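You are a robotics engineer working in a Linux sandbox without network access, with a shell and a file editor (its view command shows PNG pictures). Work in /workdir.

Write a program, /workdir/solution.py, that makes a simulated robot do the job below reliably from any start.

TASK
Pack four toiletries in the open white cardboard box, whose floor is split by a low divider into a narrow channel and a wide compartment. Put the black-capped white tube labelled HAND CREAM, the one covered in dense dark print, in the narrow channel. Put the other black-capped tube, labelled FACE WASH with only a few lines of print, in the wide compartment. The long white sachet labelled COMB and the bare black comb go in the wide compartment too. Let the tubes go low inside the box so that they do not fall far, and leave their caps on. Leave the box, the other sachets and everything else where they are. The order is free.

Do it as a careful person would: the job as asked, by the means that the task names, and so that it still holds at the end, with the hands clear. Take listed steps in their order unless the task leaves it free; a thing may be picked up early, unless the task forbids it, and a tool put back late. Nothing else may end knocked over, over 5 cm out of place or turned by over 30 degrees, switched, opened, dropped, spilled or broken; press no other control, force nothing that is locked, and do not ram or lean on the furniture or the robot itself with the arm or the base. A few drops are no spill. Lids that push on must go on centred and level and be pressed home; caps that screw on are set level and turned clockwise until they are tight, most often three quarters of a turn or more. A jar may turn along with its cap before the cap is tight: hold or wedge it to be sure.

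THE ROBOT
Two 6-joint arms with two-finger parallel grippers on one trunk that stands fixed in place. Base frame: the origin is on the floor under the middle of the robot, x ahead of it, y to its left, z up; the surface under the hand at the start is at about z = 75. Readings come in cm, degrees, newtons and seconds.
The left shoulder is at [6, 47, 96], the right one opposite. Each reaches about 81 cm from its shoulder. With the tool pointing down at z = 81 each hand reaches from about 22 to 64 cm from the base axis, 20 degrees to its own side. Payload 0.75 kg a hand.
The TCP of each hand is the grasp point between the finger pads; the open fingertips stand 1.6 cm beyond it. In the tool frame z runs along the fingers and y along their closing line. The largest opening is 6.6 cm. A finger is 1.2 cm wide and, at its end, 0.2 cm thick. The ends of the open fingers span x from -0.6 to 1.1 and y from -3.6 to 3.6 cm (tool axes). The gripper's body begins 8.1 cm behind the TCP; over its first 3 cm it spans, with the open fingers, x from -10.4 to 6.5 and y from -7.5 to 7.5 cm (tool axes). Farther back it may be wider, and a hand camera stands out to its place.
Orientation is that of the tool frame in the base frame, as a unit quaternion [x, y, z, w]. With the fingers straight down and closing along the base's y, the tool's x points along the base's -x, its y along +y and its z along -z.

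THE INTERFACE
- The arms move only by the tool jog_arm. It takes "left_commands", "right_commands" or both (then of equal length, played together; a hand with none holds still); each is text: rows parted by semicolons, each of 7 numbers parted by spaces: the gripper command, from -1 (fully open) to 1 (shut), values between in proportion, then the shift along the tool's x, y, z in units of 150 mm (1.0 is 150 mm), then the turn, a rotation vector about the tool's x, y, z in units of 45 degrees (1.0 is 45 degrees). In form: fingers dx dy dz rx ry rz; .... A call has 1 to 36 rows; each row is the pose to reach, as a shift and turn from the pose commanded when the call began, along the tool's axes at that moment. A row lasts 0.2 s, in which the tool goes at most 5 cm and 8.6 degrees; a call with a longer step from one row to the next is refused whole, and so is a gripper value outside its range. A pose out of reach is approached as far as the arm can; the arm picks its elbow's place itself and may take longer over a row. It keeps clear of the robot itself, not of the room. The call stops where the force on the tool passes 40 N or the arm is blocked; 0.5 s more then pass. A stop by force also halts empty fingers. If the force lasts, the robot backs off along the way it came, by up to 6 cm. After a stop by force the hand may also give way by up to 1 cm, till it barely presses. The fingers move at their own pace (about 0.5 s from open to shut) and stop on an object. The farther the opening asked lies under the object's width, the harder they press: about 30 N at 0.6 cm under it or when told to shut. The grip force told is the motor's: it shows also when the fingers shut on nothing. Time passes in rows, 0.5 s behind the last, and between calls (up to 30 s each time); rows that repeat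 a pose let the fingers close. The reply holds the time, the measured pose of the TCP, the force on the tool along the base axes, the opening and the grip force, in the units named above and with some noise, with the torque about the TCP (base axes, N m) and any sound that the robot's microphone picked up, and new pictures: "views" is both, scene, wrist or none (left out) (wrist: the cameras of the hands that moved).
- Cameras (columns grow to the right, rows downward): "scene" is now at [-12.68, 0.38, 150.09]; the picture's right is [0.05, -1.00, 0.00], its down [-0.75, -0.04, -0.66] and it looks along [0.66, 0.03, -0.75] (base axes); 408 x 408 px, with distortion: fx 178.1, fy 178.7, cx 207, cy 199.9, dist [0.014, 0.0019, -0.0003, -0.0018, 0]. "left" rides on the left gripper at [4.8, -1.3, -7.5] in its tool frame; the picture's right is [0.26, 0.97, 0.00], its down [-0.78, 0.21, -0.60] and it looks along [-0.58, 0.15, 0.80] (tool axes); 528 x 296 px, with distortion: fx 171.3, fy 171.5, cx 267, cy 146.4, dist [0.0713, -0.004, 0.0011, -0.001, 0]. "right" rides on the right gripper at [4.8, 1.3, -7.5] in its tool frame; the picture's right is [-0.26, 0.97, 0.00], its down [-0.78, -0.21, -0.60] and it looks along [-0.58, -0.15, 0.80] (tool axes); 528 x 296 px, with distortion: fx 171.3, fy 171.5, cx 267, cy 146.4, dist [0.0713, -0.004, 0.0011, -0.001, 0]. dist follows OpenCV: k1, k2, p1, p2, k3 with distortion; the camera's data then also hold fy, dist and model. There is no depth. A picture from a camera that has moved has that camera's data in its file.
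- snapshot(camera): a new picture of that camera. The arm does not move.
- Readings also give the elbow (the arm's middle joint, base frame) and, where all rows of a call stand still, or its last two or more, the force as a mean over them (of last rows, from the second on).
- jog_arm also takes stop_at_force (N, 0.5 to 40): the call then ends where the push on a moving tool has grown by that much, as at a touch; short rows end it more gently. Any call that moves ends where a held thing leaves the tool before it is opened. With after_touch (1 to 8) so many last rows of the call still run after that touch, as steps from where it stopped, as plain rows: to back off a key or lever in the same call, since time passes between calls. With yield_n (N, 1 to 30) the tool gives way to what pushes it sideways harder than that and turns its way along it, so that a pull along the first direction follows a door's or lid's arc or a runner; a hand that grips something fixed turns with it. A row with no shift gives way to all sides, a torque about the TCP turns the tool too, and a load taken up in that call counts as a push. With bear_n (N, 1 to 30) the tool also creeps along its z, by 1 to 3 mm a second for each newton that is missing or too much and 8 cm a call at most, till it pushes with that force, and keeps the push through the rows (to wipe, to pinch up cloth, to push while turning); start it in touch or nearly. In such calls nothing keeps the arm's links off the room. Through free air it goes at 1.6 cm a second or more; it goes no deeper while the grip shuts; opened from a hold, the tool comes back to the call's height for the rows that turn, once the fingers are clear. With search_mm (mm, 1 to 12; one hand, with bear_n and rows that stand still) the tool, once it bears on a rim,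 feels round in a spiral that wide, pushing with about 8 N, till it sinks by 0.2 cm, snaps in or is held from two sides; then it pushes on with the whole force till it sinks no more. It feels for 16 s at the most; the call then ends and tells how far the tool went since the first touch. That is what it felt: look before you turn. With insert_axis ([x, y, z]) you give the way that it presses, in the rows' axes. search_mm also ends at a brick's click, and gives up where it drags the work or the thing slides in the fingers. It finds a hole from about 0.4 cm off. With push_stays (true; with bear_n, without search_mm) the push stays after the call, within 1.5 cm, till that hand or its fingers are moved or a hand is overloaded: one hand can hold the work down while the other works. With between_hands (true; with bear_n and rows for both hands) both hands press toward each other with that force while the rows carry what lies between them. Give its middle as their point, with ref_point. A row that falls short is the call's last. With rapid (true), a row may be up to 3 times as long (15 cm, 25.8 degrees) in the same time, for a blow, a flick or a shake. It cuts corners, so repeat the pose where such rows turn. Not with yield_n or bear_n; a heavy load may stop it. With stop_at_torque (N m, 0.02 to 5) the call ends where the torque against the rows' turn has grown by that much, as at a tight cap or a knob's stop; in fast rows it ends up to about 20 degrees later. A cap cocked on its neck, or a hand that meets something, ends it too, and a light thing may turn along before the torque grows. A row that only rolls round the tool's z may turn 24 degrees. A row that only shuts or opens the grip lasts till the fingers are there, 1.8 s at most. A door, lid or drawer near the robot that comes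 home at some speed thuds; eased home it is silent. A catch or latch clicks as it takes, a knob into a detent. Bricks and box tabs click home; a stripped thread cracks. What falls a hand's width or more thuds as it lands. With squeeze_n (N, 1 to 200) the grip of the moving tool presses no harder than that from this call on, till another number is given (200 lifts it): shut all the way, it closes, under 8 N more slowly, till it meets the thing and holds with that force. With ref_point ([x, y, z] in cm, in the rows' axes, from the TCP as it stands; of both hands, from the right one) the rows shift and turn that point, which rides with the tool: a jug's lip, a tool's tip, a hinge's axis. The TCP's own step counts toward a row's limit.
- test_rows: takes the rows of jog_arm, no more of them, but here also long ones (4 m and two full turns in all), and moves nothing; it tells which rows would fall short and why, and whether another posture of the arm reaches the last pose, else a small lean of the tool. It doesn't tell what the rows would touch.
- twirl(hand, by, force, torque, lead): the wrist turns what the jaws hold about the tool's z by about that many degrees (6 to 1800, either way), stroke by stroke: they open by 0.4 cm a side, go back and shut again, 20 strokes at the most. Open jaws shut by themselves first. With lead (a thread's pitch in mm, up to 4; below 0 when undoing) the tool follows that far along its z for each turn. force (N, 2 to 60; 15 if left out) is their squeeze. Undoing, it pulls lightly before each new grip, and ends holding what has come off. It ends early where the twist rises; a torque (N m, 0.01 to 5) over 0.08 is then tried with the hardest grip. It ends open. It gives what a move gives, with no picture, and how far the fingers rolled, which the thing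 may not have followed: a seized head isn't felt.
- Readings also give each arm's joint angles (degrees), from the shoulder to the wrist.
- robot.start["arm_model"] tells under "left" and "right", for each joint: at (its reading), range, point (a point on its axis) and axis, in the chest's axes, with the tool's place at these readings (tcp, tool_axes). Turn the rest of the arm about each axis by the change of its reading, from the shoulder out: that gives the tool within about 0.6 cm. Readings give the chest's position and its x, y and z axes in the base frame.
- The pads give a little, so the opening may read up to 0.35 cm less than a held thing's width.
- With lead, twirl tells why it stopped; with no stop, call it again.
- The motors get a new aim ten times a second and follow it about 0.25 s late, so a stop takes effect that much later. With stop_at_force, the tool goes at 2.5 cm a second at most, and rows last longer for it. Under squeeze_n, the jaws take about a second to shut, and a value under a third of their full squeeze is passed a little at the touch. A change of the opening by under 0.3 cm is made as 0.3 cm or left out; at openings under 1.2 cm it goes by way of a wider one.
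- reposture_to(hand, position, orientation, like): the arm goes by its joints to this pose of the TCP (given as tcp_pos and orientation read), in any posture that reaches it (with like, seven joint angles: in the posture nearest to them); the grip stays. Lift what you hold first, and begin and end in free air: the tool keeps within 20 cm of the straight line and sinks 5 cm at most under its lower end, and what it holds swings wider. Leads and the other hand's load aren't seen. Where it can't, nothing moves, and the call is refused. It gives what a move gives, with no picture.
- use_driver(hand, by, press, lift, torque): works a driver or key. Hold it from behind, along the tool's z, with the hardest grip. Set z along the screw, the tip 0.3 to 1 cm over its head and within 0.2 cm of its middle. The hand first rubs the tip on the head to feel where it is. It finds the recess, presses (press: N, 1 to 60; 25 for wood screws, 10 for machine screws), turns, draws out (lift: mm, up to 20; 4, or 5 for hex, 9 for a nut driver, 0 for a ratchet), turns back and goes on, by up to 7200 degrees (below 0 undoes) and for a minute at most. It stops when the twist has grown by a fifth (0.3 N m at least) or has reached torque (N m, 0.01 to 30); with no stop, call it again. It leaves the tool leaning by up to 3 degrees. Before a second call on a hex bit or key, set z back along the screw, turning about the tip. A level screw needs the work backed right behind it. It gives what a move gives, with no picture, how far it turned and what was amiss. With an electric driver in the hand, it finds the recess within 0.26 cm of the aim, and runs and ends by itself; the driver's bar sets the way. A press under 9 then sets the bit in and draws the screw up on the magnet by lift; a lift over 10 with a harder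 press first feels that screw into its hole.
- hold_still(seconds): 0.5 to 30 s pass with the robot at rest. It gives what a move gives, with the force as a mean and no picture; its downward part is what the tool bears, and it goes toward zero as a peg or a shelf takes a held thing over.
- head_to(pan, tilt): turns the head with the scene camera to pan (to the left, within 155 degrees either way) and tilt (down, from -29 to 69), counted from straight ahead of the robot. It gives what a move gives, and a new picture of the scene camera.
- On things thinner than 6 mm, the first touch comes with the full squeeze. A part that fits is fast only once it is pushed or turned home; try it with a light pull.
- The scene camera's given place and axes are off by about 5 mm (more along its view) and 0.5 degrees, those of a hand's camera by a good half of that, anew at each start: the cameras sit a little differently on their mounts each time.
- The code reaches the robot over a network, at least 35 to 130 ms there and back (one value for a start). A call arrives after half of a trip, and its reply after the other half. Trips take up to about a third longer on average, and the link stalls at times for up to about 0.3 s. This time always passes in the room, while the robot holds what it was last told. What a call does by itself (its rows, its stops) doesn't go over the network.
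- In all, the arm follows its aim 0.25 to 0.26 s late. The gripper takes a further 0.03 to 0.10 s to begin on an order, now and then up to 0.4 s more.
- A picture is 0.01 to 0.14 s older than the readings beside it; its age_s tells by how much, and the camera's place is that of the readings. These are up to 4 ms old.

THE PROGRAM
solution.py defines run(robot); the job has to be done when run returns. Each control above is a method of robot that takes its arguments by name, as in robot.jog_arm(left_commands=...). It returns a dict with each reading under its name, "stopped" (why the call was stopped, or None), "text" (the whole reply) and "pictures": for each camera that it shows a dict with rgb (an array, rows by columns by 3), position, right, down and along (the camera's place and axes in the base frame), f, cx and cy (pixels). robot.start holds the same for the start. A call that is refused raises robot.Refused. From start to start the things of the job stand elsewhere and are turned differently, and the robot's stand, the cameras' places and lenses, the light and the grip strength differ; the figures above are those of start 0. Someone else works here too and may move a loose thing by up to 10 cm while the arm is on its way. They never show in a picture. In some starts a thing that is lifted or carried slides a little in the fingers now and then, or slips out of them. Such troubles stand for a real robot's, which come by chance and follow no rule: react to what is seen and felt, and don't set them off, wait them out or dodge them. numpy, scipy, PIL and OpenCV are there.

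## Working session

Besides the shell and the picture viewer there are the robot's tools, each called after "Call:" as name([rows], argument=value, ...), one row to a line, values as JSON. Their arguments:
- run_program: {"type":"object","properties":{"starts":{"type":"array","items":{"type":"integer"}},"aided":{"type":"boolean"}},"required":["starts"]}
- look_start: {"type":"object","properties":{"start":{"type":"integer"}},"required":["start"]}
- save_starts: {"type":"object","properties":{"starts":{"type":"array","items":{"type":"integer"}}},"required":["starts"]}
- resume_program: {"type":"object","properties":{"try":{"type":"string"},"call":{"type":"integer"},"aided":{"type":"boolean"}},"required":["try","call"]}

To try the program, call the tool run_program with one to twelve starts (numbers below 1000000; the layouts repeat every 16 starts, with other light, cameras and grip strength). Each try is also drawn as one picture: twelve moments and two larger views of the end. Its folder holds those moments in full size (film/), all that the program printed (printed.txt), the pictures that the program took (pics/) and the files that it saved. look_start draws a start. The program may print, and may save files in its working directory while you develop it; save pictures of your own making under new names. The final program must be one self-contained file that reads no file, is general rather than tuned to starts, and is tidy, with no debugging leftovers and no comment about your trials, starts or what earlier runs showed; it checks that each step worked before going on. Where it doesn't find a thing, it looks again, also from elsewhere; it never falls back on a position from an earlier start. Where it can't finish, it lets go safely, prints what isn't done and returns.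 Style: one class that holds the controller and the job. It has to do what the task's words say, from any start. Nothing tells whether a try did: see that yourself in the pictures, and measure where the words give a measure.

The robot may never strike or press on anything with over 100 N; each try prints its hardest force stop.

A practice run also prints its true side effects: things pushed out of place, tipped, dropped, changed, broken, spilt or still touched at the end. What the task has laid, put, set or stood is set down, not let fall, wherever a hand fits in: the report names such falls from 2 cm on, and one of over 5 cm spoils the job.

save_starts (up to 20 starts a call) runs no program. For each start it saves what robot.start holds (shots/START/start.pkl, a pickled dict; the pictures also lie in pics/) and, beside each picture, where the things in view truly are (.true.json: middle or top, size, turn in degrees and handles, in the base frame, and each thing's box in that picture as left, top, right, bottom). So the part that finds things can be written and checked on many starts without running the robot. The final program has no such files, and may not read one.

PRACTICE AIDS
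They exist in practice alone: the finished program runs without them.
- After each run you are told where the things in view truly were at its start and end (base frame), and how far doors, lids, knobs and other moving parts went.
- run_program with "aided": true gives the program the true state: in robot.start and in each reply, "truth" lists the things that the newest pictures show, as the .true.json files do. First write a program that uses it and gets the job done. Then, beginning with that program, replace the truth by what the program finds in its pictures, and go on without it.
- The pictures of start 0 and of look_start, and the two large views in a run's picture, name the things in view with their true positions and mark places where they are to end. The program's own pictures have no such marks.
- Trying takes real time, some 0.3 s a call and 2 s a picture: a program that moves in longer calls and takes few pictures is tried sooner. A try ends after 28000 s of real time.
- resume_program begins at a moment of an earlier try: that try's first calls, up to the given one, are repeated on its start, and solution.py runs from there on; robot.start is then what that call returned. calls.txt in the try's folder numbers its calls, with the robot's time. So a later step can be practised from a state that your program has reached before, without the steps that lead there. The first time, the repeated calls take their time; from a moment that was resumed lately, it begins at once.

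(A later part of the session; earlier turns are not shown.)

View /workdir/pics/m.png

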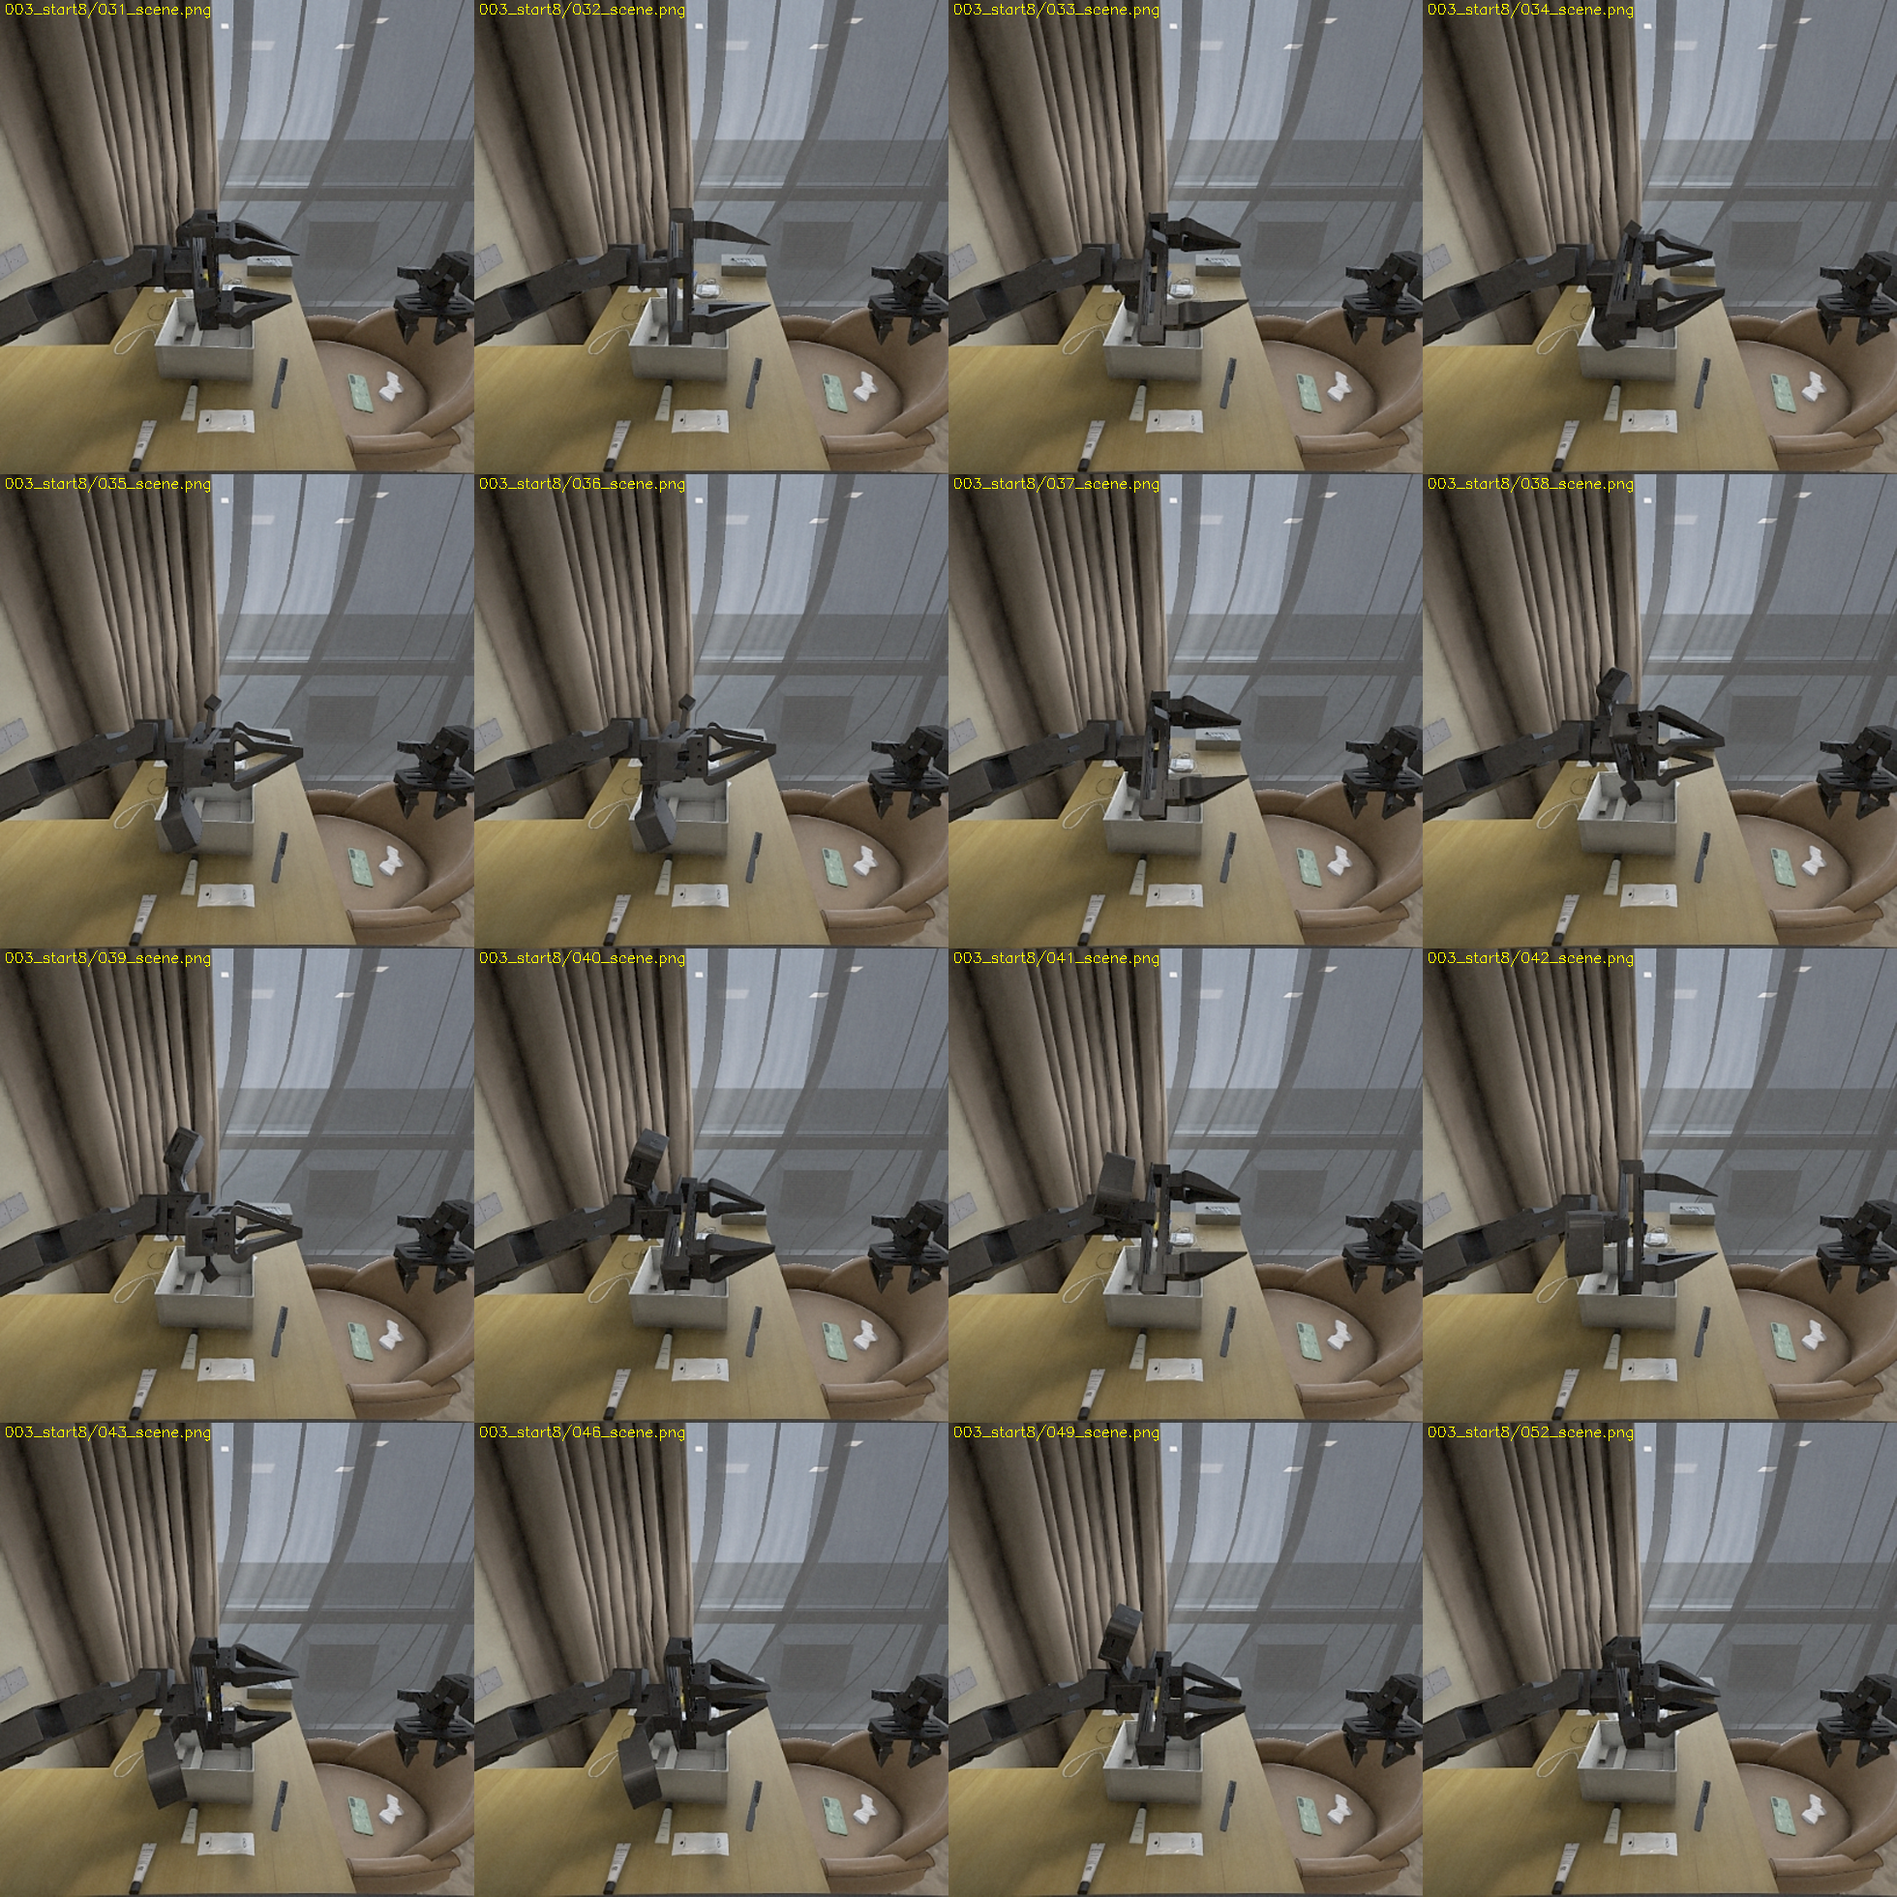

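```bash
cd /workdir; cat > dev/vis.py <<'EOF'
import numpy as np, cv2, pickle, json
from scipy.spatial.transform import Rotation as Rot
def camR(p): return np.array([p['right'],p['down'],p['along']],float).T
def project(p,X,R=None,t=None):
    R=camR(p) if R is None else R; t=np.asarray(p['position']) if t is None else t
    c=(np.asarray(X,float)-t)@R
    x,y=c[...,0]/c[...,2],c[...,1]/c[...,2]
    k1,k2,p1,p2,k3=p['dist']; r2=x*x+y*y; k=1+k1*r2+k2*r2*r2+k3*r2**3
    return np.stack([p['cx']+p['f']*(x*k+2*p1*x*y+p2*(r2+2*x*x)),p['cy']+p['fy']*(y*k+p1*(r2+2*y*y)+2*p2*x*y)],-1)
def rays(p,uv,R=None):
    R=camR(p) if R is None else R
    K=np.array([[p['f'],0,p['cx']],[0,p['fy'],p['cy']],[0,0,1]])
    n=cv2.undistortPointsIter(np.asarray(uv,float).reshape(-1,1,2),K,np.asarray(p['dist'],float),None,None,(3,50,1e-9)).reshape(-1,2)
    return np.c_[n,np.ones(len(n))]@R.T
def up(rgb,s,g=0.7):
    return cv2.resize((255*(rgb[:,:,::-1]/255.)**g).astype(np.uint8),None,fx=s,fy=s,interpolation=cv2.INTER_CUBIC)
def line(im,p,a,b,s,col=(0,255,0),R=None,t=None):
    X=np.linspace(a,b,20)
    RR=camR(p) if R is None else R; tt=np.asarray(p['position']) if t is None else t
    c=(X-tt)@RR
    X=X[(c[:,2]>0.3)&(np.hypot(c[:,0],c[:,1])<2.2*c[:,2])]
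    if len(X)<2: return
    uv=(project(p,X,R,t)+0.5)*s-0.5
    cv2.polylines(im,[np.round(uv*16).astype(np.int32)],False,col,1,cv2.LINE_AA,4)
def boxedges(lo,hi):
    import itertools
    V=np.array(list(itertools.product(*zip(lo,hi))),float)
    return [(V[i],V[j]) for i in range(8) for j in range(i) if bin(i^j).count('1')==1]
def pose(r,h): return np.array(r[h+'_tcp_pos'],float),Rot.from_quat(r[h+'_orientation']).as_matrix()
EOF
cat > dev/g1.py <<'EOF'
import sys; sys.path.insert(0,'dev')
from vis import *
log=pickle.load(open('runs/003_start8/log.pkl','rb'))
sc=[e[-1] for e in log if 'scene' in e[-1].get('pictures',{})]
sc=sc[-16:]
ims=[]
for i in (1,4,8,11):
    r=sc[i]; p=r['pictures']['scene']; t,R=pose(r,'left')
    # resample onto tool plane most facing the camera
    view=R.T@(t-np.array(p['position']))
    ax=1 if abs(view[0])>abs(view[1]) else 0
    S=32
    zz,aa=np.meshgrid(np.arange(-24,4,1/S),np.arange(-12,10,1/S))
    X=np.zeros(zz.shape+(3,)); X[...,2]=zz; X[...,ax]=aa
    uv=project(p,X@R.T+t).astype(np.float32)
    im=cv2.remap((255*(p['rgb'][:,:,::-1]/255.)**0.55).astype(np.uint8),uv[...,0],uv[...,1],cv2.INTER_CUBIC)
    for z in range(-24,4,2): cv2.line(im,((z+24)*S,0),((z+24)*S,im.shape[0]),(0,200,0),1); cv2.putText(im,str(z),((z+24)*S,12),0,0.45,(0,0,255))
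    for a in range(-12,10,2): cv2.line(im,(0,(a+12)*S),(im.shape[1],(a+12)*S),(0,200,0),1); cv2.putText(im,'xy'[ax]+str(a),(0,(a+12)*S),0,0.45,(0,0,255))
    print(i,-view.round(1))
    ims.append(im)
cv2.imwrite('pics/m.png',np.vstack([np.hstack(ims[:2]),np.hstack(ims[2:])]))
EOF
python3 dev/g1.py
```

```text
1 [29.4 -1.9 -4.9]
4 [ 3.7 29.3 -4.6]
8 [ -2.2 -30.   -4.5]
11 [-30.1   2.2  -4.6]
```

View /workdir/pics/m.png

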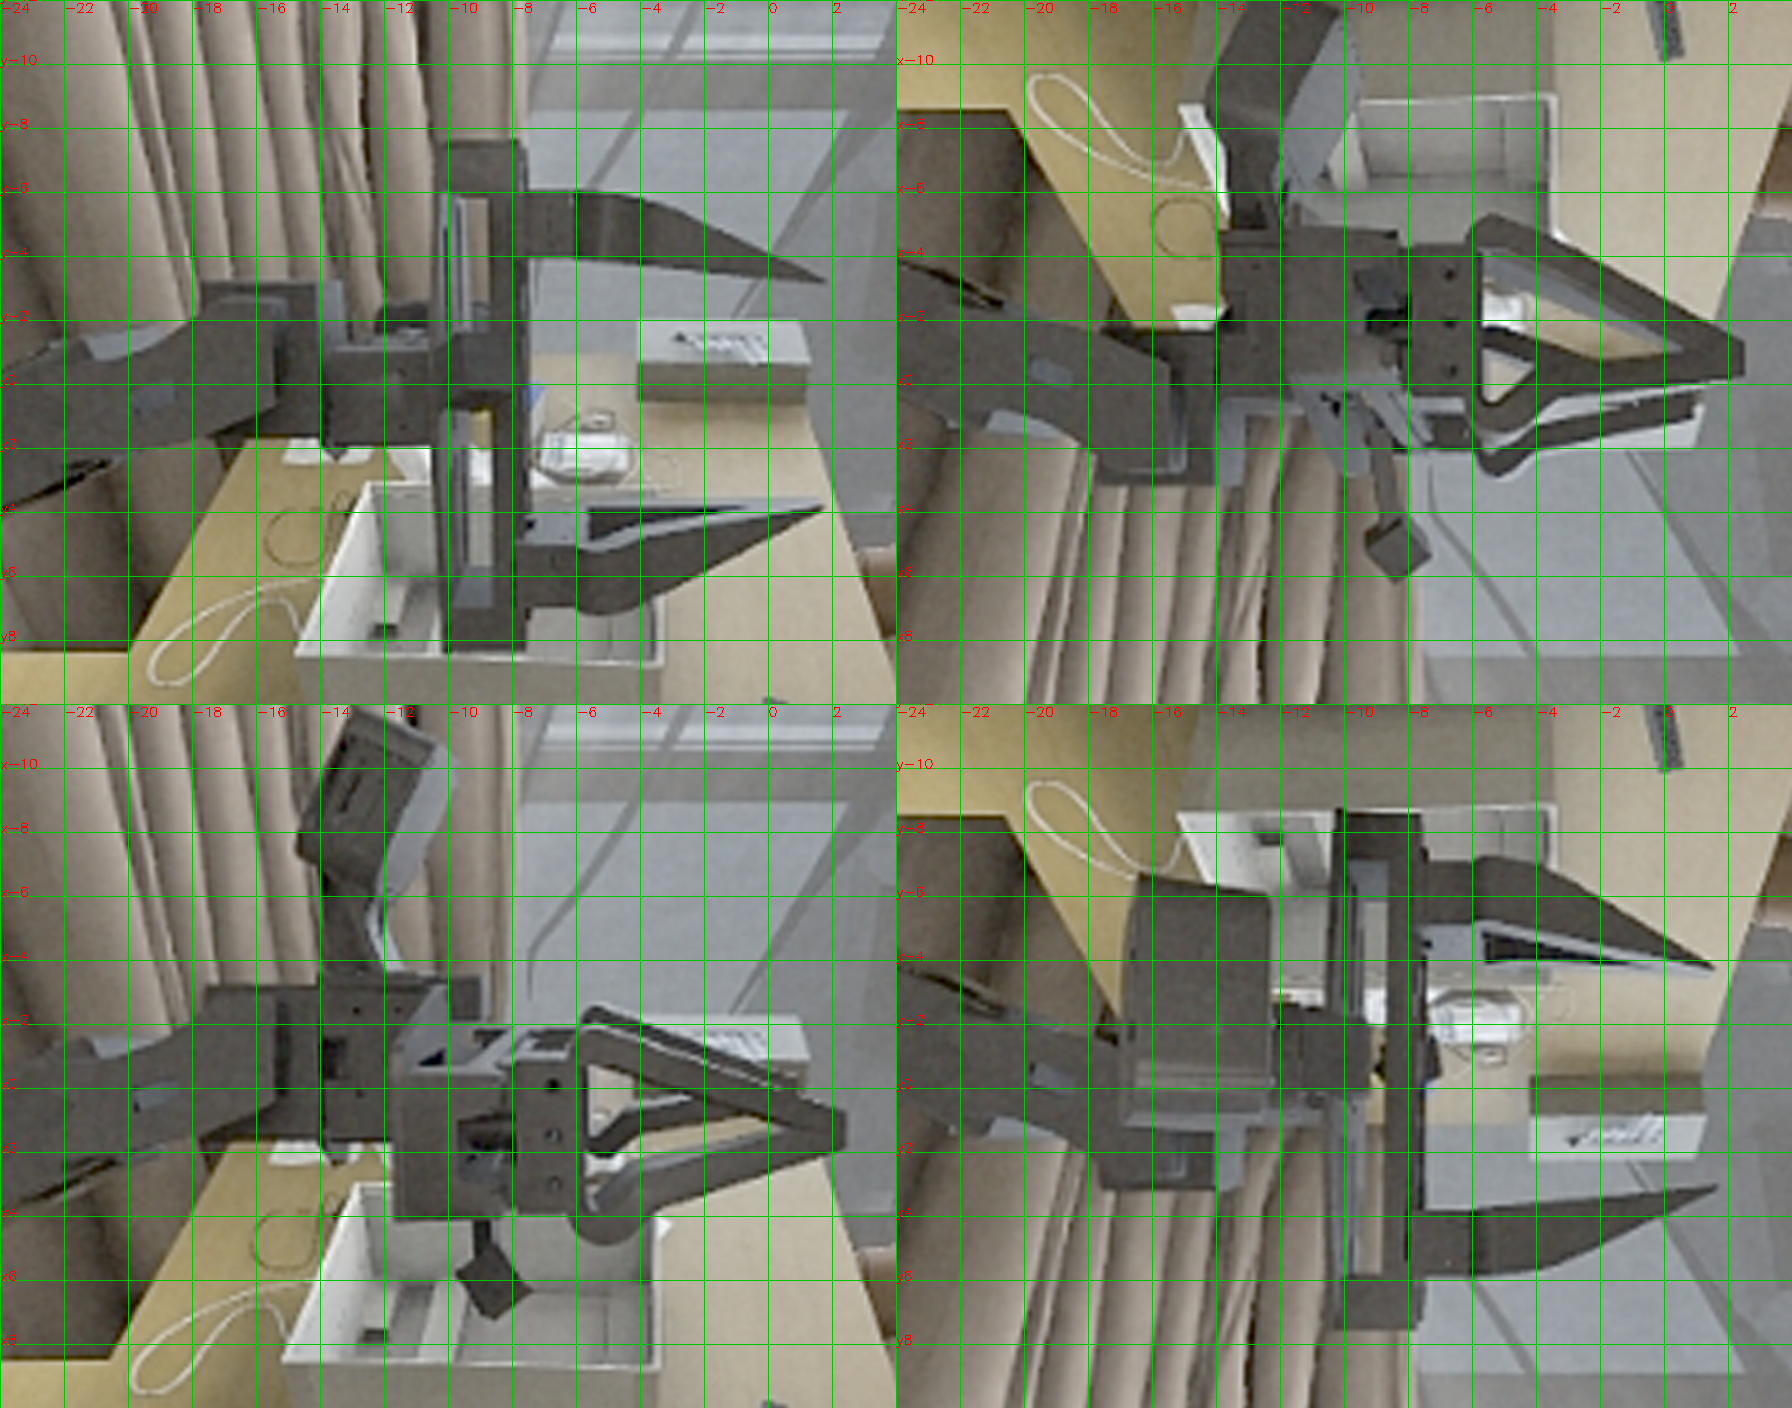

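```bash
cd /workdir; cat > dev/b1.py <<'EOF'
import sys; sys.path.insert(0,'dev')
from vis import *
from scipy.optimize import least_squares
log=pickle.load(open('runs/002_start0/log.pkl','rb'))
L=[(e[-1],'left') for e in log if 'left' in e[-1].get('pictures',{})][3:8]+[(log[-1][-1],'right')]
B=Rot.from_euler('z',-3,degrees=True).as_matrix(); b=np.array([56.2,5.0,75])
names=['d0','d1','dh','l0','lh','g0','g1','r0','rh']
x0=[4,8.15,2.6,11.65,2.6,0,5,-10.4,2.6]
def pts(v):
    d0,d1,dh,l0,lh,g0,g1,r0,rh=v
    return dict(NL=(-11.7,15.7,15),FL=(11.7,15.7,15),NR=(-11.7,-15.7,15),FR=(11.7,-15.7,15),NLb=(-11.7,15.7,0),
      dF0=(11.1,d0,dh),dF1=(11.1,d1,dh),dN0=(-11.1,d0,dh),dN1=(-11.1,d1,dh),a0=(g0,l0,lh),a1=(g0,15.1,lh),b0=(g1,l0,lh),b1=(g1,15.1,lh),c0=(11.1,l0,lh),c1=(11.1,15.1,lh),
      rF0=(11.1,r0,rh),rF1=(11.1,-15.1,rh),rN0=(-11.1,r0,rh),rN1=(-11.1,-15.1,rh),lN0=(-11.1,l0,lh))
obs=[dict(NL=(623,45),FL=(484,328),dF0=(409,224),dF1=(439,232),a0=(503,139),a1=(529,146),b0=(483,190),b1=(508,197),c0=(467,241),c1=(492,249),rF1=(237,168),rF0=(276,177)),
 dict(FL=(1397,301),FR=(953,180),dF0=(1324,201),dF1=(1356,208),a0=(1418,99),b0=(1403,159),c0=(1387,216),rF1=(1130,135),rF0=(1177,148)),
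 dict(NL=(686,736),FL=(492,982),NLb=(590,654),dF0=(404,836),dF1=(435,847),a0=(513,757),a1=(541,767),b0=(486,809),b1=(515,817),c0=(468,855),c1=(495,865)),
 dict(FL=(1843,666),FR=(1517,931),NR=(1312,890),dF0=(1588,729),dF1=(1610,696),dN0=(1376,658),dN1=(1391,613),a0=(1504,601),b0=(1574,625),c0=(1647,652),rF0=(1511,822),rF1=(1497,843),rN0=(1347,778),rN1=(1340,802)),
 dict(NL=(397,1189),FL=(826,1344),FR=(548,1526),NR=(344,1490),NLb=(443,1129),dF1=(637,1306),dN1=(424,1231),dN0=(411,1272),rF0=(547,1405),rF1=(536,1423),rN0=(393,1367),rN1=(387,1388)),
 dict(NL=(1501,1390),dF0=(1296,1268),dN0=(1481,1250),dF1=(1303,1290),dN1=(1481,1273),rF0=(1196,1110),a0=(1417,1301),b0=(1379,1305))]
def cams(x,i):
    r,h=L[i]; p=r['pictures'][h]; t,R=pose(r,h); c=x[9+6*i:15+6*i]
    D=Rot.from_rotvec(c[:3],degrees=True).as_matrix()
    return p,D@camR(p),t+D@(np.array(p['position'])-t)+c[3:]
def res(x):
    P=pts(x[:9]); out=[]
    for i,o in enumerate(obs):
        p,R,t=cams(x,i)
        for k,uv in o.items():
            uv=(np.array(uv)-[950*(i%2),533*(i//2)]+0.5)/1.8-0.5
            out+=list(project(p,B@np.array(P[k])+b,R,t)-uv)
    return np.array(out)
s=least_squares(res,np.r_[x0,np.zeros(36)],loss='soft_l1')
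print(dict(zip(names,s.x[:9].round(2)))); print(s.x[9:].reshape(6,6).round(2)); print(np.std(s.fun),np.abs(s.fun).max())
d0,d1,dh,l0,lh,g0,g1,r0,rh=s.x[:9]
ims=[]
for i in range(6):
    p,R,t=cams(s.x,i); im=up(p['rgb'],1.8)
    print(L[i][0][L[i][1]+'_joint angles'])
    for lo,hi in [((-11.7,-15.7,0),(11.7,15.7,15)),((-11.1,d0,.3),(11.1,d1,dh)),((-11.1,l0,.3),(g0,15.1,lh)),((g1,l0,.3),(11.1,15.1,lh)),((-11.1,-15.1,.3),(11.1,r0,rh))]:
        for a,c in boxedges(lo,hi): line(im,p,B@a+b,B@c+b,1.8,R=R,t=t)
    ims.append(im)
cv2.imwrite('pics/m.png',np.vstack([np.hstack(ims[i:i+2]) for i in (0,2,4)]))
EOF
python3 dev/b1.py
```

```text
{'d0': np.float64(4.61), 'd1': np.float64(8.29), 'dh': np.float64(2.55), 'l0': np.float64(12.21), 'lh': np.float64(2.7), 'g0': np.float64(-2.28), 'g1': np.float64(3.76), 'r0': np.float64(-10.95), 'rh': np.float64(2.03)}
[[-4.4  -3.61 -1.16 -0.75 -0.64 -0.57]
 [-4.29 -0.46 -0.18  0.61 -0.82  0.61]
 [-4.26 -1.68  0.23 -1.04 -0.01 -0.47]
 [-5.46 -0.32  0.48 -0.18  0.03  0.  ]
 [-4.89 -0.75  1.83 -0.33 -0.2   0.28]
 [-0.5  -2.78  4.46  0.51 -1.29 -0.63]]
1.0077007251008112 4.118566931858936
[33.4, 50.5, 0.0, 14.9, 0.3, 114.8, 33.7]
[28.3, 52.2, 0.0, 13.0, 0.4, 115.6, 28.5]
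[38.7, 41.7, 0.0, 46.9, 0.2, 93.4, 38.5]
[35.9, 42.6, 0.0, 36.0, 0.2, 101.8, -53.8]
[30.5, 33.2, 0.0, 59.8, 0.3, 88.9, -59.5]
[39.4, 53.5, 0.0, 15.2, 14.2, 99.7, -47.1]
```

View /workdir/pics/m.png

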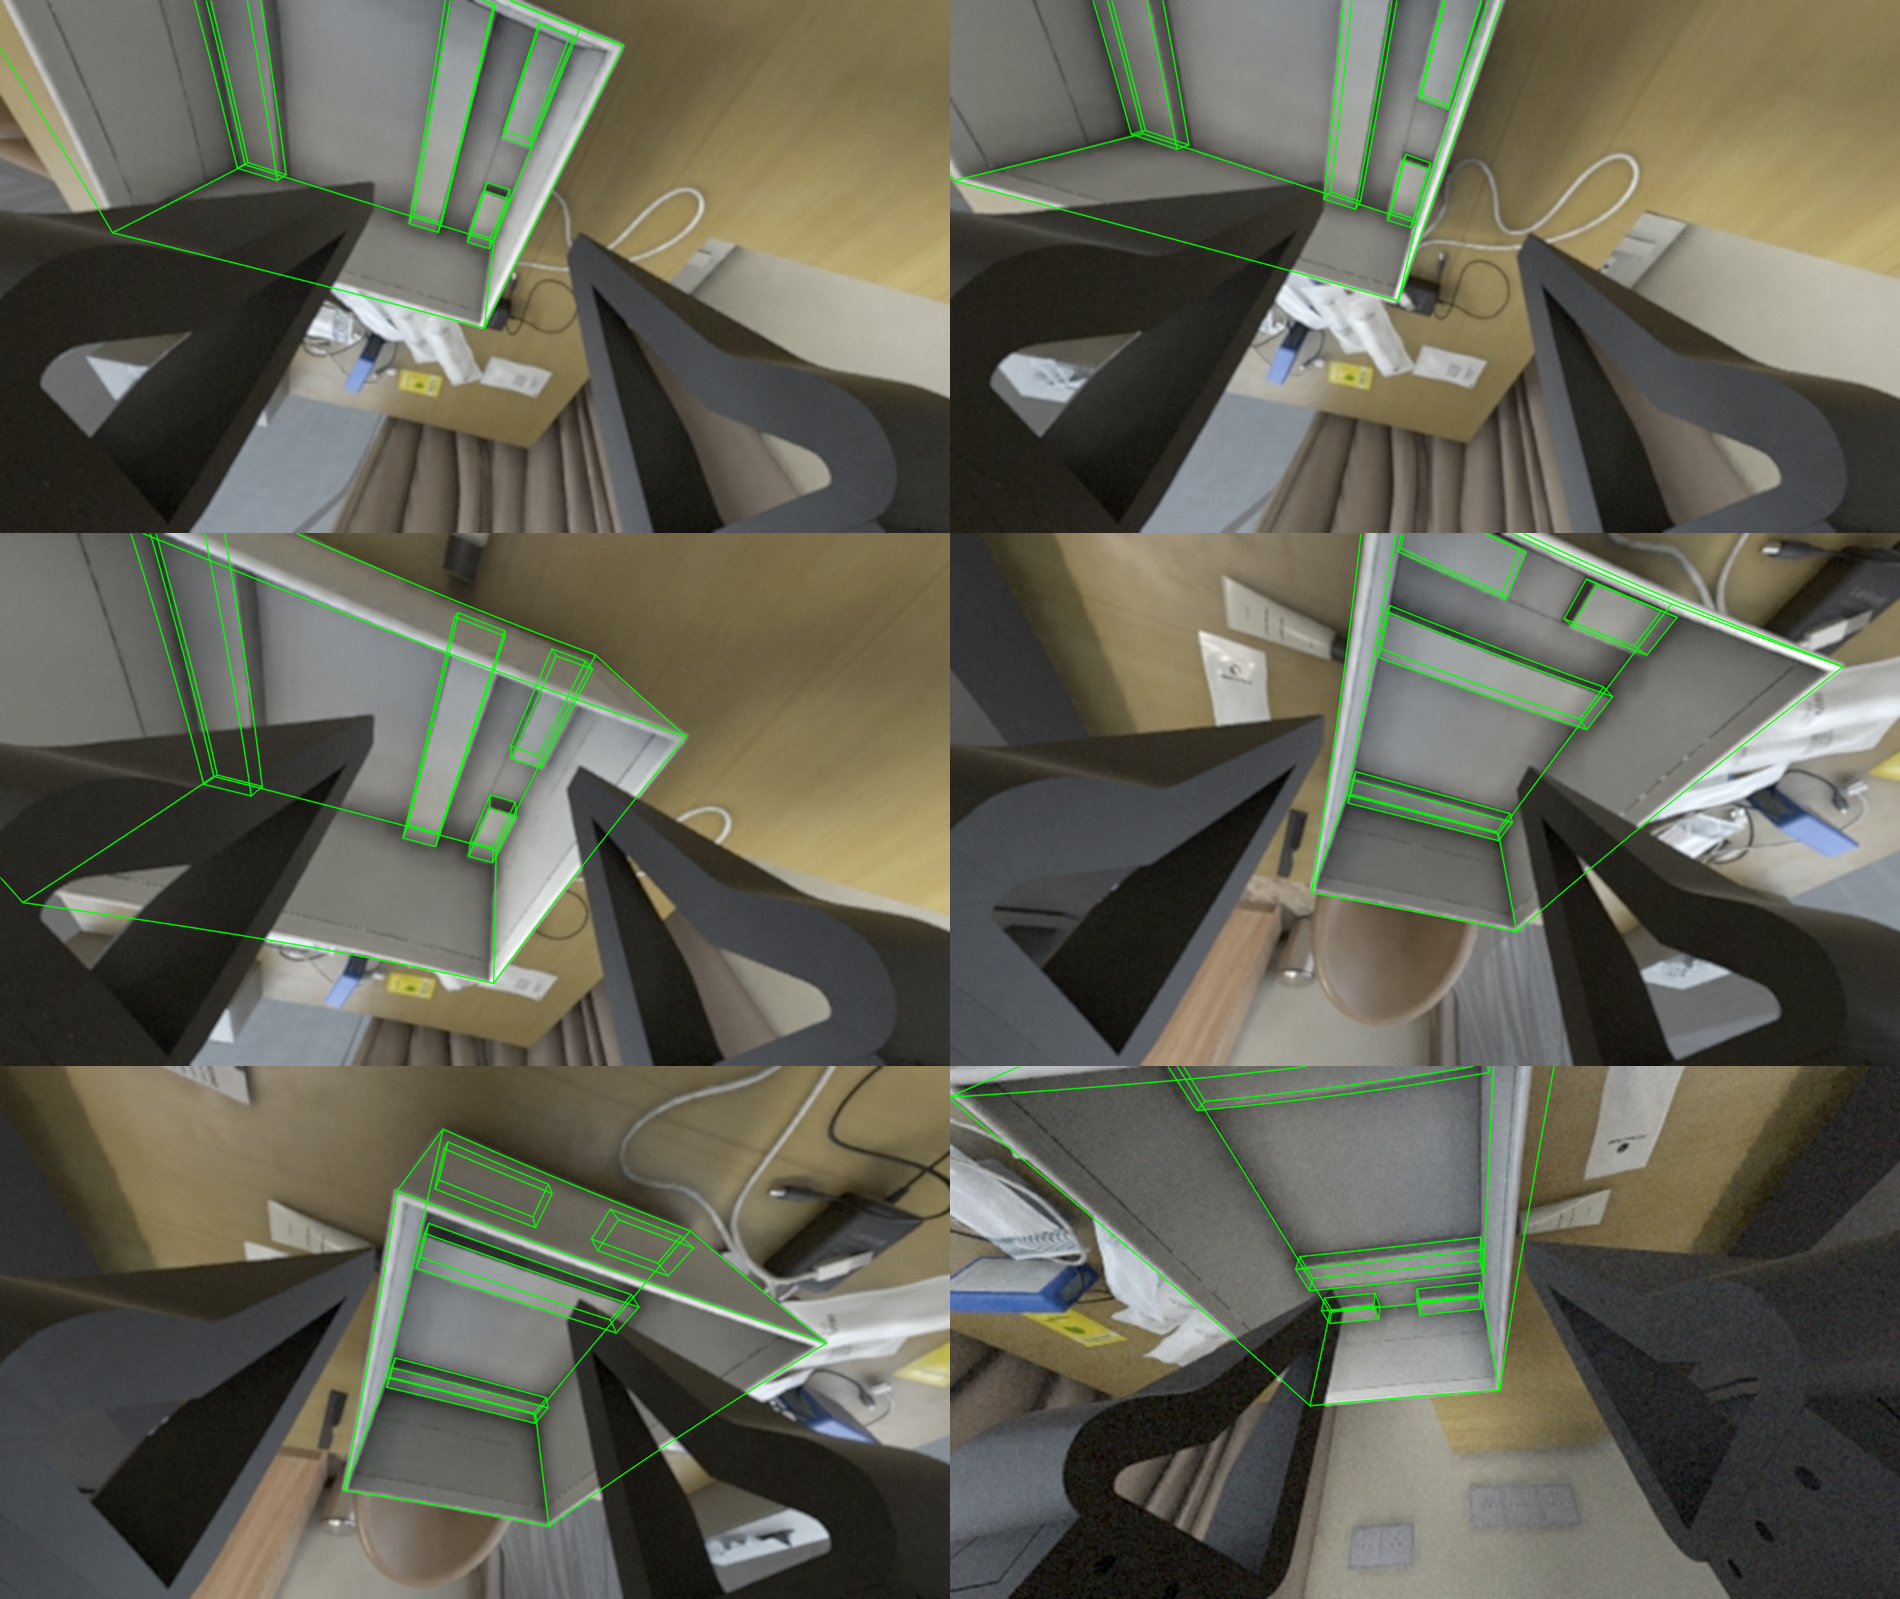

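```bash
cd /workdir; cat > dev/opt1.py <<'EOF'
import numpy as np, itertools, sys
from scipy.spatial.transform import Rotation as Rot
from scipy.optimize import differential_evolution
def seg(a,b,d=0.6):
    n=max(2,int(np.ceil(np.linalg.norm(np.subtract(a,b))/d))+1); return np.linspace(a,b,n)
def boxpts(lo,hi):
    V=np.array(list(itertools.product(*zip(lo,hi))),float)
    return np.vstack([seg(V[i],V[j]) for i in range(8) for j in range(i) if bin(i^j).count('1')==1])
def hand(side,gap):
    P=[boxpts((-1.7,-7.5,-10.4),(2.2,7.5,-7.5)),boxpts((4.5,-side*1.3-.9,-9.4),(6.5,-side*1.3+.9,-7.3)),
       boxpts((-3.4,-2.6,-17.5),(2,2.6,-10)),boxpts((-3,-3,-23),(3,3,-17))]
    for y in (-3,3): P+= [seg((-10.4,y,-9.9),(-6,y,-12)),seg((-6,y,-12),(-3.4,y,-12)),seg((-10.4,y,-9.9),(-11,y,-12.7))]
    P+=[seg((-10.4,-3,-9.9),(-10.4,3,-9.9))]
    for s in (-1,1):
        g=gap/2
        for x0,x1 in ((-.35,-2.8),(.85,3.3)):
            P+=[seg((x0,s*(g+.2),1.6),(x1,s*(g+2.9),-5)),seg((x1,s*(g+2.9),-5),(x1*.7,s*(g+2.9),-7.5)),seg((x0,s*g,1.6),(x1,s*(g+.8),-5))]
    return np.vstack(P)
def clear(P):  # box frame, z from table
    u,v,z=P[...,0],P[...,1],P[...,2]
    ins=np.minimum(11.1-abs(u),15.1-abs(v)); upp=z-15
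    w=np.where((ins>0)&(upp>0),np.hypot(ins,upp),np.maximum(ins,upp))
    return w.min(-1)
def floor(P):
    u,v,z=P[...,0],P[...,1],P[...,2]
    d=np.maximum(z-2.55,abs(v-6.2)-1.95); l=np.maximum(z-2.6,11.8-v); r=np.maximum(z-2.3,v+10.4)
    return np.minimum(np.minimum(d,l),np.minimum(r,z-.3)).min(-1)
B=Rot.from_euler('z',-3,degrees=True).as_matrix()
H=hand(1,3.2)
def model(x,flip,end):
    u,lift,phi,roll,beta,s=x   # tube far end at u, height lift; inclination phi; a points from held end to free end
    n=len(u)
    Rt=Rot.from_euler('YX',np.c_[phi,roll],degrees=True).as_matrix()  # x axis forward & down by phi
    a=Rt[:,:,0]
    L=11.15
    rfree=0.4 if end=='cap' else 1.2
    rheld=1.2 if end=='cap' else 0.4
    # end: the near (robot side) end
    near_z=0.3+rheld; far_z=0.3+rfree
    zfar=np.maximum(far_z,near_z-L*np.sin(np.radians(phi)))+lift
    far=np.c_[u,np.full(n,9.9),zfar]
    g=far-a*(L-s)[:,None]
    com=far-a*(L-(4.8 if end=='cap' else L-4.8))
    Rg=Rt@Rot.from_euler('y',-beta,degrees=True).as_matrix()@np.diag([-1,1,-1] if not flip else [1,-1,-1])
    tcp=g-Rg[:,:,2]*0.8
    return tcp,Rg,com,far-a*L
def cost(x,box,flip,end,m,det=False):
    tcp,Rg,com,near=model(x,flip,end)
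    P=np.einsum('nij,kj->nki',Rg,H)+tcp[:,None]
    w=(tcp-20*Rg[:,:,2])@B.T+[box[0],box[1],75]
    reach=np.linalg.norm(w-[6,47,96],axis=1)
    c=clear(P); f=floor(P)
    if det: return dict(drop=com[0,2]-1.3,clear=c[0],floor=f[0],reach=reach[0],tcp=tcp[0],z=Rg[0,:,2])
    return com[:,2]+10*(np.maximum(0,m-c)+np.maximum(0,reach-59.7)+np.maximum(0,0.1-f)+np.maximum(0,-10-near[:,0]))
if __name__=='__main__':
  np.set_printoptions(precision=1,suppress=True)
  for box in [(56.2,10),(56.2,5),(61.3,15),(61.3,10),(56.2,0),(66.2,15),(61.3,5),(56.2,-5),(61.3,0)]:
    for flip in (0,1):
      for end in ('cap','crimp'):
        best=None
        for sd in range(2):
          r=differential_evolution(cost,[(-8,10.3),(0,3),(-70,80),(-40,50),(-45,45),(1.0,10)],args=(box,flip,end,0.8),vectorized=True,updating='deferred',seed=sd,popsize=15,maxiter=120,polish=False,tol=1e-4)
          if best is None or r.fun<best.fun: best=r
        d=cost(best.x[:,None],box,flip,end,0,True)
        print(box,flip,end,best.x,' '.join(f'{k}={np.round(v,2)}' for k,v in d.items()),flush=True)
EOF
time python3 dev/opt1.py
```

```text
(56.2, 10) 0 cap [  1.1   0.  -12.9  28.1  -1.9  10. ] drop=1.27 clear=2.35 floor=0.1 reach=59.41 tcp=[-0.2  9.5  4.4] z=[ 0.2  0.5 -0.9]
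(56.2, 10) 0 crimp [  0.7   0.  -17.3  20.2 -13.4  10. ] drop=1.29 clear=0.8 floor=0.1 reach=59.63 tcp=[-0.4  9.6  4.4] z=[ 0.1  0.3 -0.9]
(56.2, 10) 1 cap [  7.2   0.  -12.8  25.5  12.6  10. ] drop=1.27 clear=1.34 floor=0.11 reach=59.68 tcp=[5.7 9.6 4.4] z=[ 0.4  0.4 -0.8]
(56.2, 10) 1 crimp [  7.3   0.  -17.5  25.8   9.7  10. ] drop=1.32 clear=1.34 floor=0.1 reach=59.61 tcp=[5.9 9.6 4.3] z=[ 0.4  0.4 -0.8]
(56.2, 5) 0 cap [ 9.4  0.  16.7 23.9 29.5  1. ] drop=1.22 clear=0.84 floor=0.11 reach=59.68 tcp=[-0.5  9.6  4.3] z=[ 0.2  0.3 -0.9]
(56.2, 5) 0 crimp [  0.6   0.  -18.   19.2  -4.3  10. ] drop=1.37 clear=0.81 floor=0.1 reach=59.64 tcp=[-0.6  9.6  4.5] z=[ 0.2  0.3 -0.9]
(56.2, 5) 1 cap [ -0.5   0.  -31.5  10.7 -26.9   9.9] drop=2.71 clear=0.82 floor=3.05 reach=59.62 tcp=[-1.5  9.8  7.5] z=[ 0.1  0.2 -1. ]
(56.2, 5) 1 crimp [ 1.8  0.  20.4 19.4 11.8  1. ] drop=1.88 clear=0.81 floor=1.05 reach=59.68 tcp=[-7.6  9.6  5.8] z=[-0.1  0.3 -0.9]
(61.3, 15) 0 cap [ 9.   0.  16.5 23.6 28.8  1.1] drop=1.24 clear=0.82 floor=0.11 reach=57.8 tcp=[-0.8  9.6  4.3] z=[ 0.2  0.3 -0.9]
(61.3, 15) 0 crimp [  0.7   0.  -18.1  28.4  -2.3  10. ] drop=1.39 clear=2.09 floor=0.1 reach=59.21 tcp=[-0.6  9.5  4.5] z=[ 0.2  0.5 -0.8]
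(61.3, 15) 1 cap [ 0.9  0.  20.5 19.6  4.9  1.2] drop=1.63 clear=0.8 floor=0.3 reach=59.69 tcp=[-8.2  9.6  4.9] z=[-0.2  0.3 -0.9]
(61.3, 15) 1 crimp [ 1.1  0.1 14.9 19.  -1.2  1. ] drop=1.51 clear=0.8 floor=0.31 reach=59.62 tcp=[-8.5  9.6  4.9] z=[-0.3  0.3 -0.9]
(61.3, 10) 0 cap [  1.    0.  -13.2  24.2   8.5  10. ] drop=1.31 clear=1.38 floor=0.1 reach=59.47 tcp=[-0.4  9.6  4.5] z=[ 0.3  0.4 -0.8]
(61.3, 10) 0 crimp [  0.8   0.  -18.4  19.1  -1.1  10. ] drop=1.4 clear=0.81 floor=0.1 reach=59.7 tcp=[-0.5  9.6  4.6] z=[ 0.3  0.3 -0.9]
(61.3, 10) 1 cap [  8.4   0.  -13.5  23.2  29.7  10. ] drop=1.33 clear=0.81 floor=0.11 reach=59.5 tcp=[6.7 9.6 4.4] z=[ 0.7  0.3 -0.7]
(61.3, 10) 1 crimp [  8.4   0.  -18.8  22.1  24.4  10. ] drop=1.44 clear=0.83 floor=0.1 reach=59.69 tcp=[6.8 9.6 4.5] z=[ 0.7  0.3 -0.7]
(56.2, 0) 0 cap [  1.6   0.  -14.9  20.7  15.4  10. ] drop=1.45 clear=0.8 floor=0.11 reach=59.66 tcp=[0.1 9.6 4.7] z=[ 0.5  0.3 -0.8]
(56.2, 0) 0 crimp [  1.6   0.  -19.6  20.3  11.2  10. ] drop=1.55 clear=0.84 floor=0.1 reach=59.65 tcp=[0.1 9.6 4.7] z=[ 0.5  0.3 -0.8]
(56.2, 0) 1 cap [ -1.1   0.  -36.8   5.2 -26.7  10. ] drop=3.08 clear=0.8 floor=3.92 reach=59.64 tcp=[-2.1  9.8  8.3] z=[ 0.2  0.1 -1. ]
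(56.2, 0) 1 crimp [ -1.7   0.  -41.8   7.2 -32.2  10. ] drop=3.64 clear=0.8 floor=3.75 reach=59.7 tcp=[-2.7  9.8  8.2] z=[ 0.2  0.1 -1. ]
(66.2, 15) 0 cap [  1.1   0.  -13.6  23.2  12.5  10. ] drop=1.33 clear=0.94 floor=0.1 reach=59.43 tcp=[-0.4  9.6  4.5] z=[ 0.4  0.4 -0.8]
(66.2, 15) 0 crimp [  1.2   0.  -18.6  24.1   8.9  10. ] drop=1.43 clear=1.05 floor=0.1 reach=59.51 tcp=[-0.2  9.6  4.5] z=[ 0.4  0.4 -0.8]
(66.2, 15) 1 cap [ -1.2   0.  -37.9   4.9 -26.6   9.9] drop=3.16 clear=0.82 floor=4.04 reach=59.69 tcp=[-2.3  9.8  8.4] z=[ 0.2  0.1 -1. ]
(66.2, 15) 1 crimp [  8.4   0.  -31.7  21.   19.3  10. ] drop=2.74 clear=0.81 floor=0.76 reach=59.7 tcp=[6.8 9.6 6.4] z=[ 0.7  0.3 -0.6]
(61.3, 5) 0 cap [  1.7   0.  -15.5  20.8  15.9   9.9] drop=1.5 clear=0.81 floor=0.17 reach=59.69 tcp=[0.1 9.6 4.8] z=[ 0.5  0.3 -0.8]
(61.3, 5) 0 crimp [  1.5   0.  -19.7  20.2  11.7  10. ] drop=1.54 clear=0.81 floor=0.1 reach=59.63 tcp=[-0.   9.6  4.7] z=[ 0.5  0.3 -0.8]
(61.3, 5) 1 cap [ -1.3   0.  -38.8   4.  -26.6  10. ] drop=3.21 clear=0.81 floor=4.21 reach=59.67 tcp=[-2.4  9.8  8.5] z=[ 0.2  0.1 -1. ]
(61.3, 5) 1 crimp [ 2.3  0.  29.3 12.7 32.9  1. ] drop=2.55 clear=0.82 floor=2.77 reach=59.62 tcp=[-6.7  9.8  7.2] z=[ 0.1  0.2 -1. ]
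(56.2, -5) 0 cap [  0.4   0.  -49.3   1.3 -24.8  10. ] drop=3.84 clear=0.8 floor=5.37 reach=59.69 tcp=[-0.7  9.9  9.8] z=[ 0.4  0.  -0.9]
(56.2, -5) 0 crimp [  0.1   0.  -56.8   1.2 -33.   10. ] drop=4.72 clear=0.8 floor=5.36 reach=59.68 tcp=[-0.8  9.9  9.8] z=[ 0.4  0.  -0.9]
(56.2, -5) 1 cap [ -2.1   0.  -45.7   1.2 -28.8   9.9] drop=3.65 clear=0.8 floor=5.13 reach=59.69 tcp=[-3.2  9.9  9.4] z=[ 0.3  0.  -1. ]
(56.2, -5) 1 crimp [ 1.6  0.  36.8  3.4 44.6  1. ] drop=3.08 clear=0.82 floor=4.04 reach=59.7 tcp=[-6.6  9.9  8.4] z=[ 0.1  0.  -1. ]
(61.3, 0) 0 cap [  0.6   0.  -51.4   0.9 -25.   10. ] drop=3.96 clear=0.8 floor=5.6 reach=59.7 tcp=[-0.5  9.9 10. ] z=[ 0.5  0.  -0.9]
(61.3, 0) 0 crimp [  0.6   0.  -60.5   0.9 -33.3  10. ] drop=4.94 clear=0.8 floor=5.68 reach=59.62 tcp=[-0.4  9.9 10.1] z=[ 0.5  0.  -0.9]
(61.3, 0) 1 cap [ -2.4   0.  -47.1   1.  -29.4  10. ] drop=3.72 clear=0.8 floor=5.33 reach=59.7 tcp=[-3.4  9.9  9.6] z=[ 0.3  0.  -0.9]
(61.3, 0) 1 crimp [ -3.1   0.  -52.1   1.7 -35.6  10. ] drop=4.42 clear=0.8 floor=5.08 reach=59.65 tcp=[-4.   9.9  9.3] z=[ 0.3  0.  -1. ]
real	0m57.139s
user	0m47.424s
sys	0m9.473s
```

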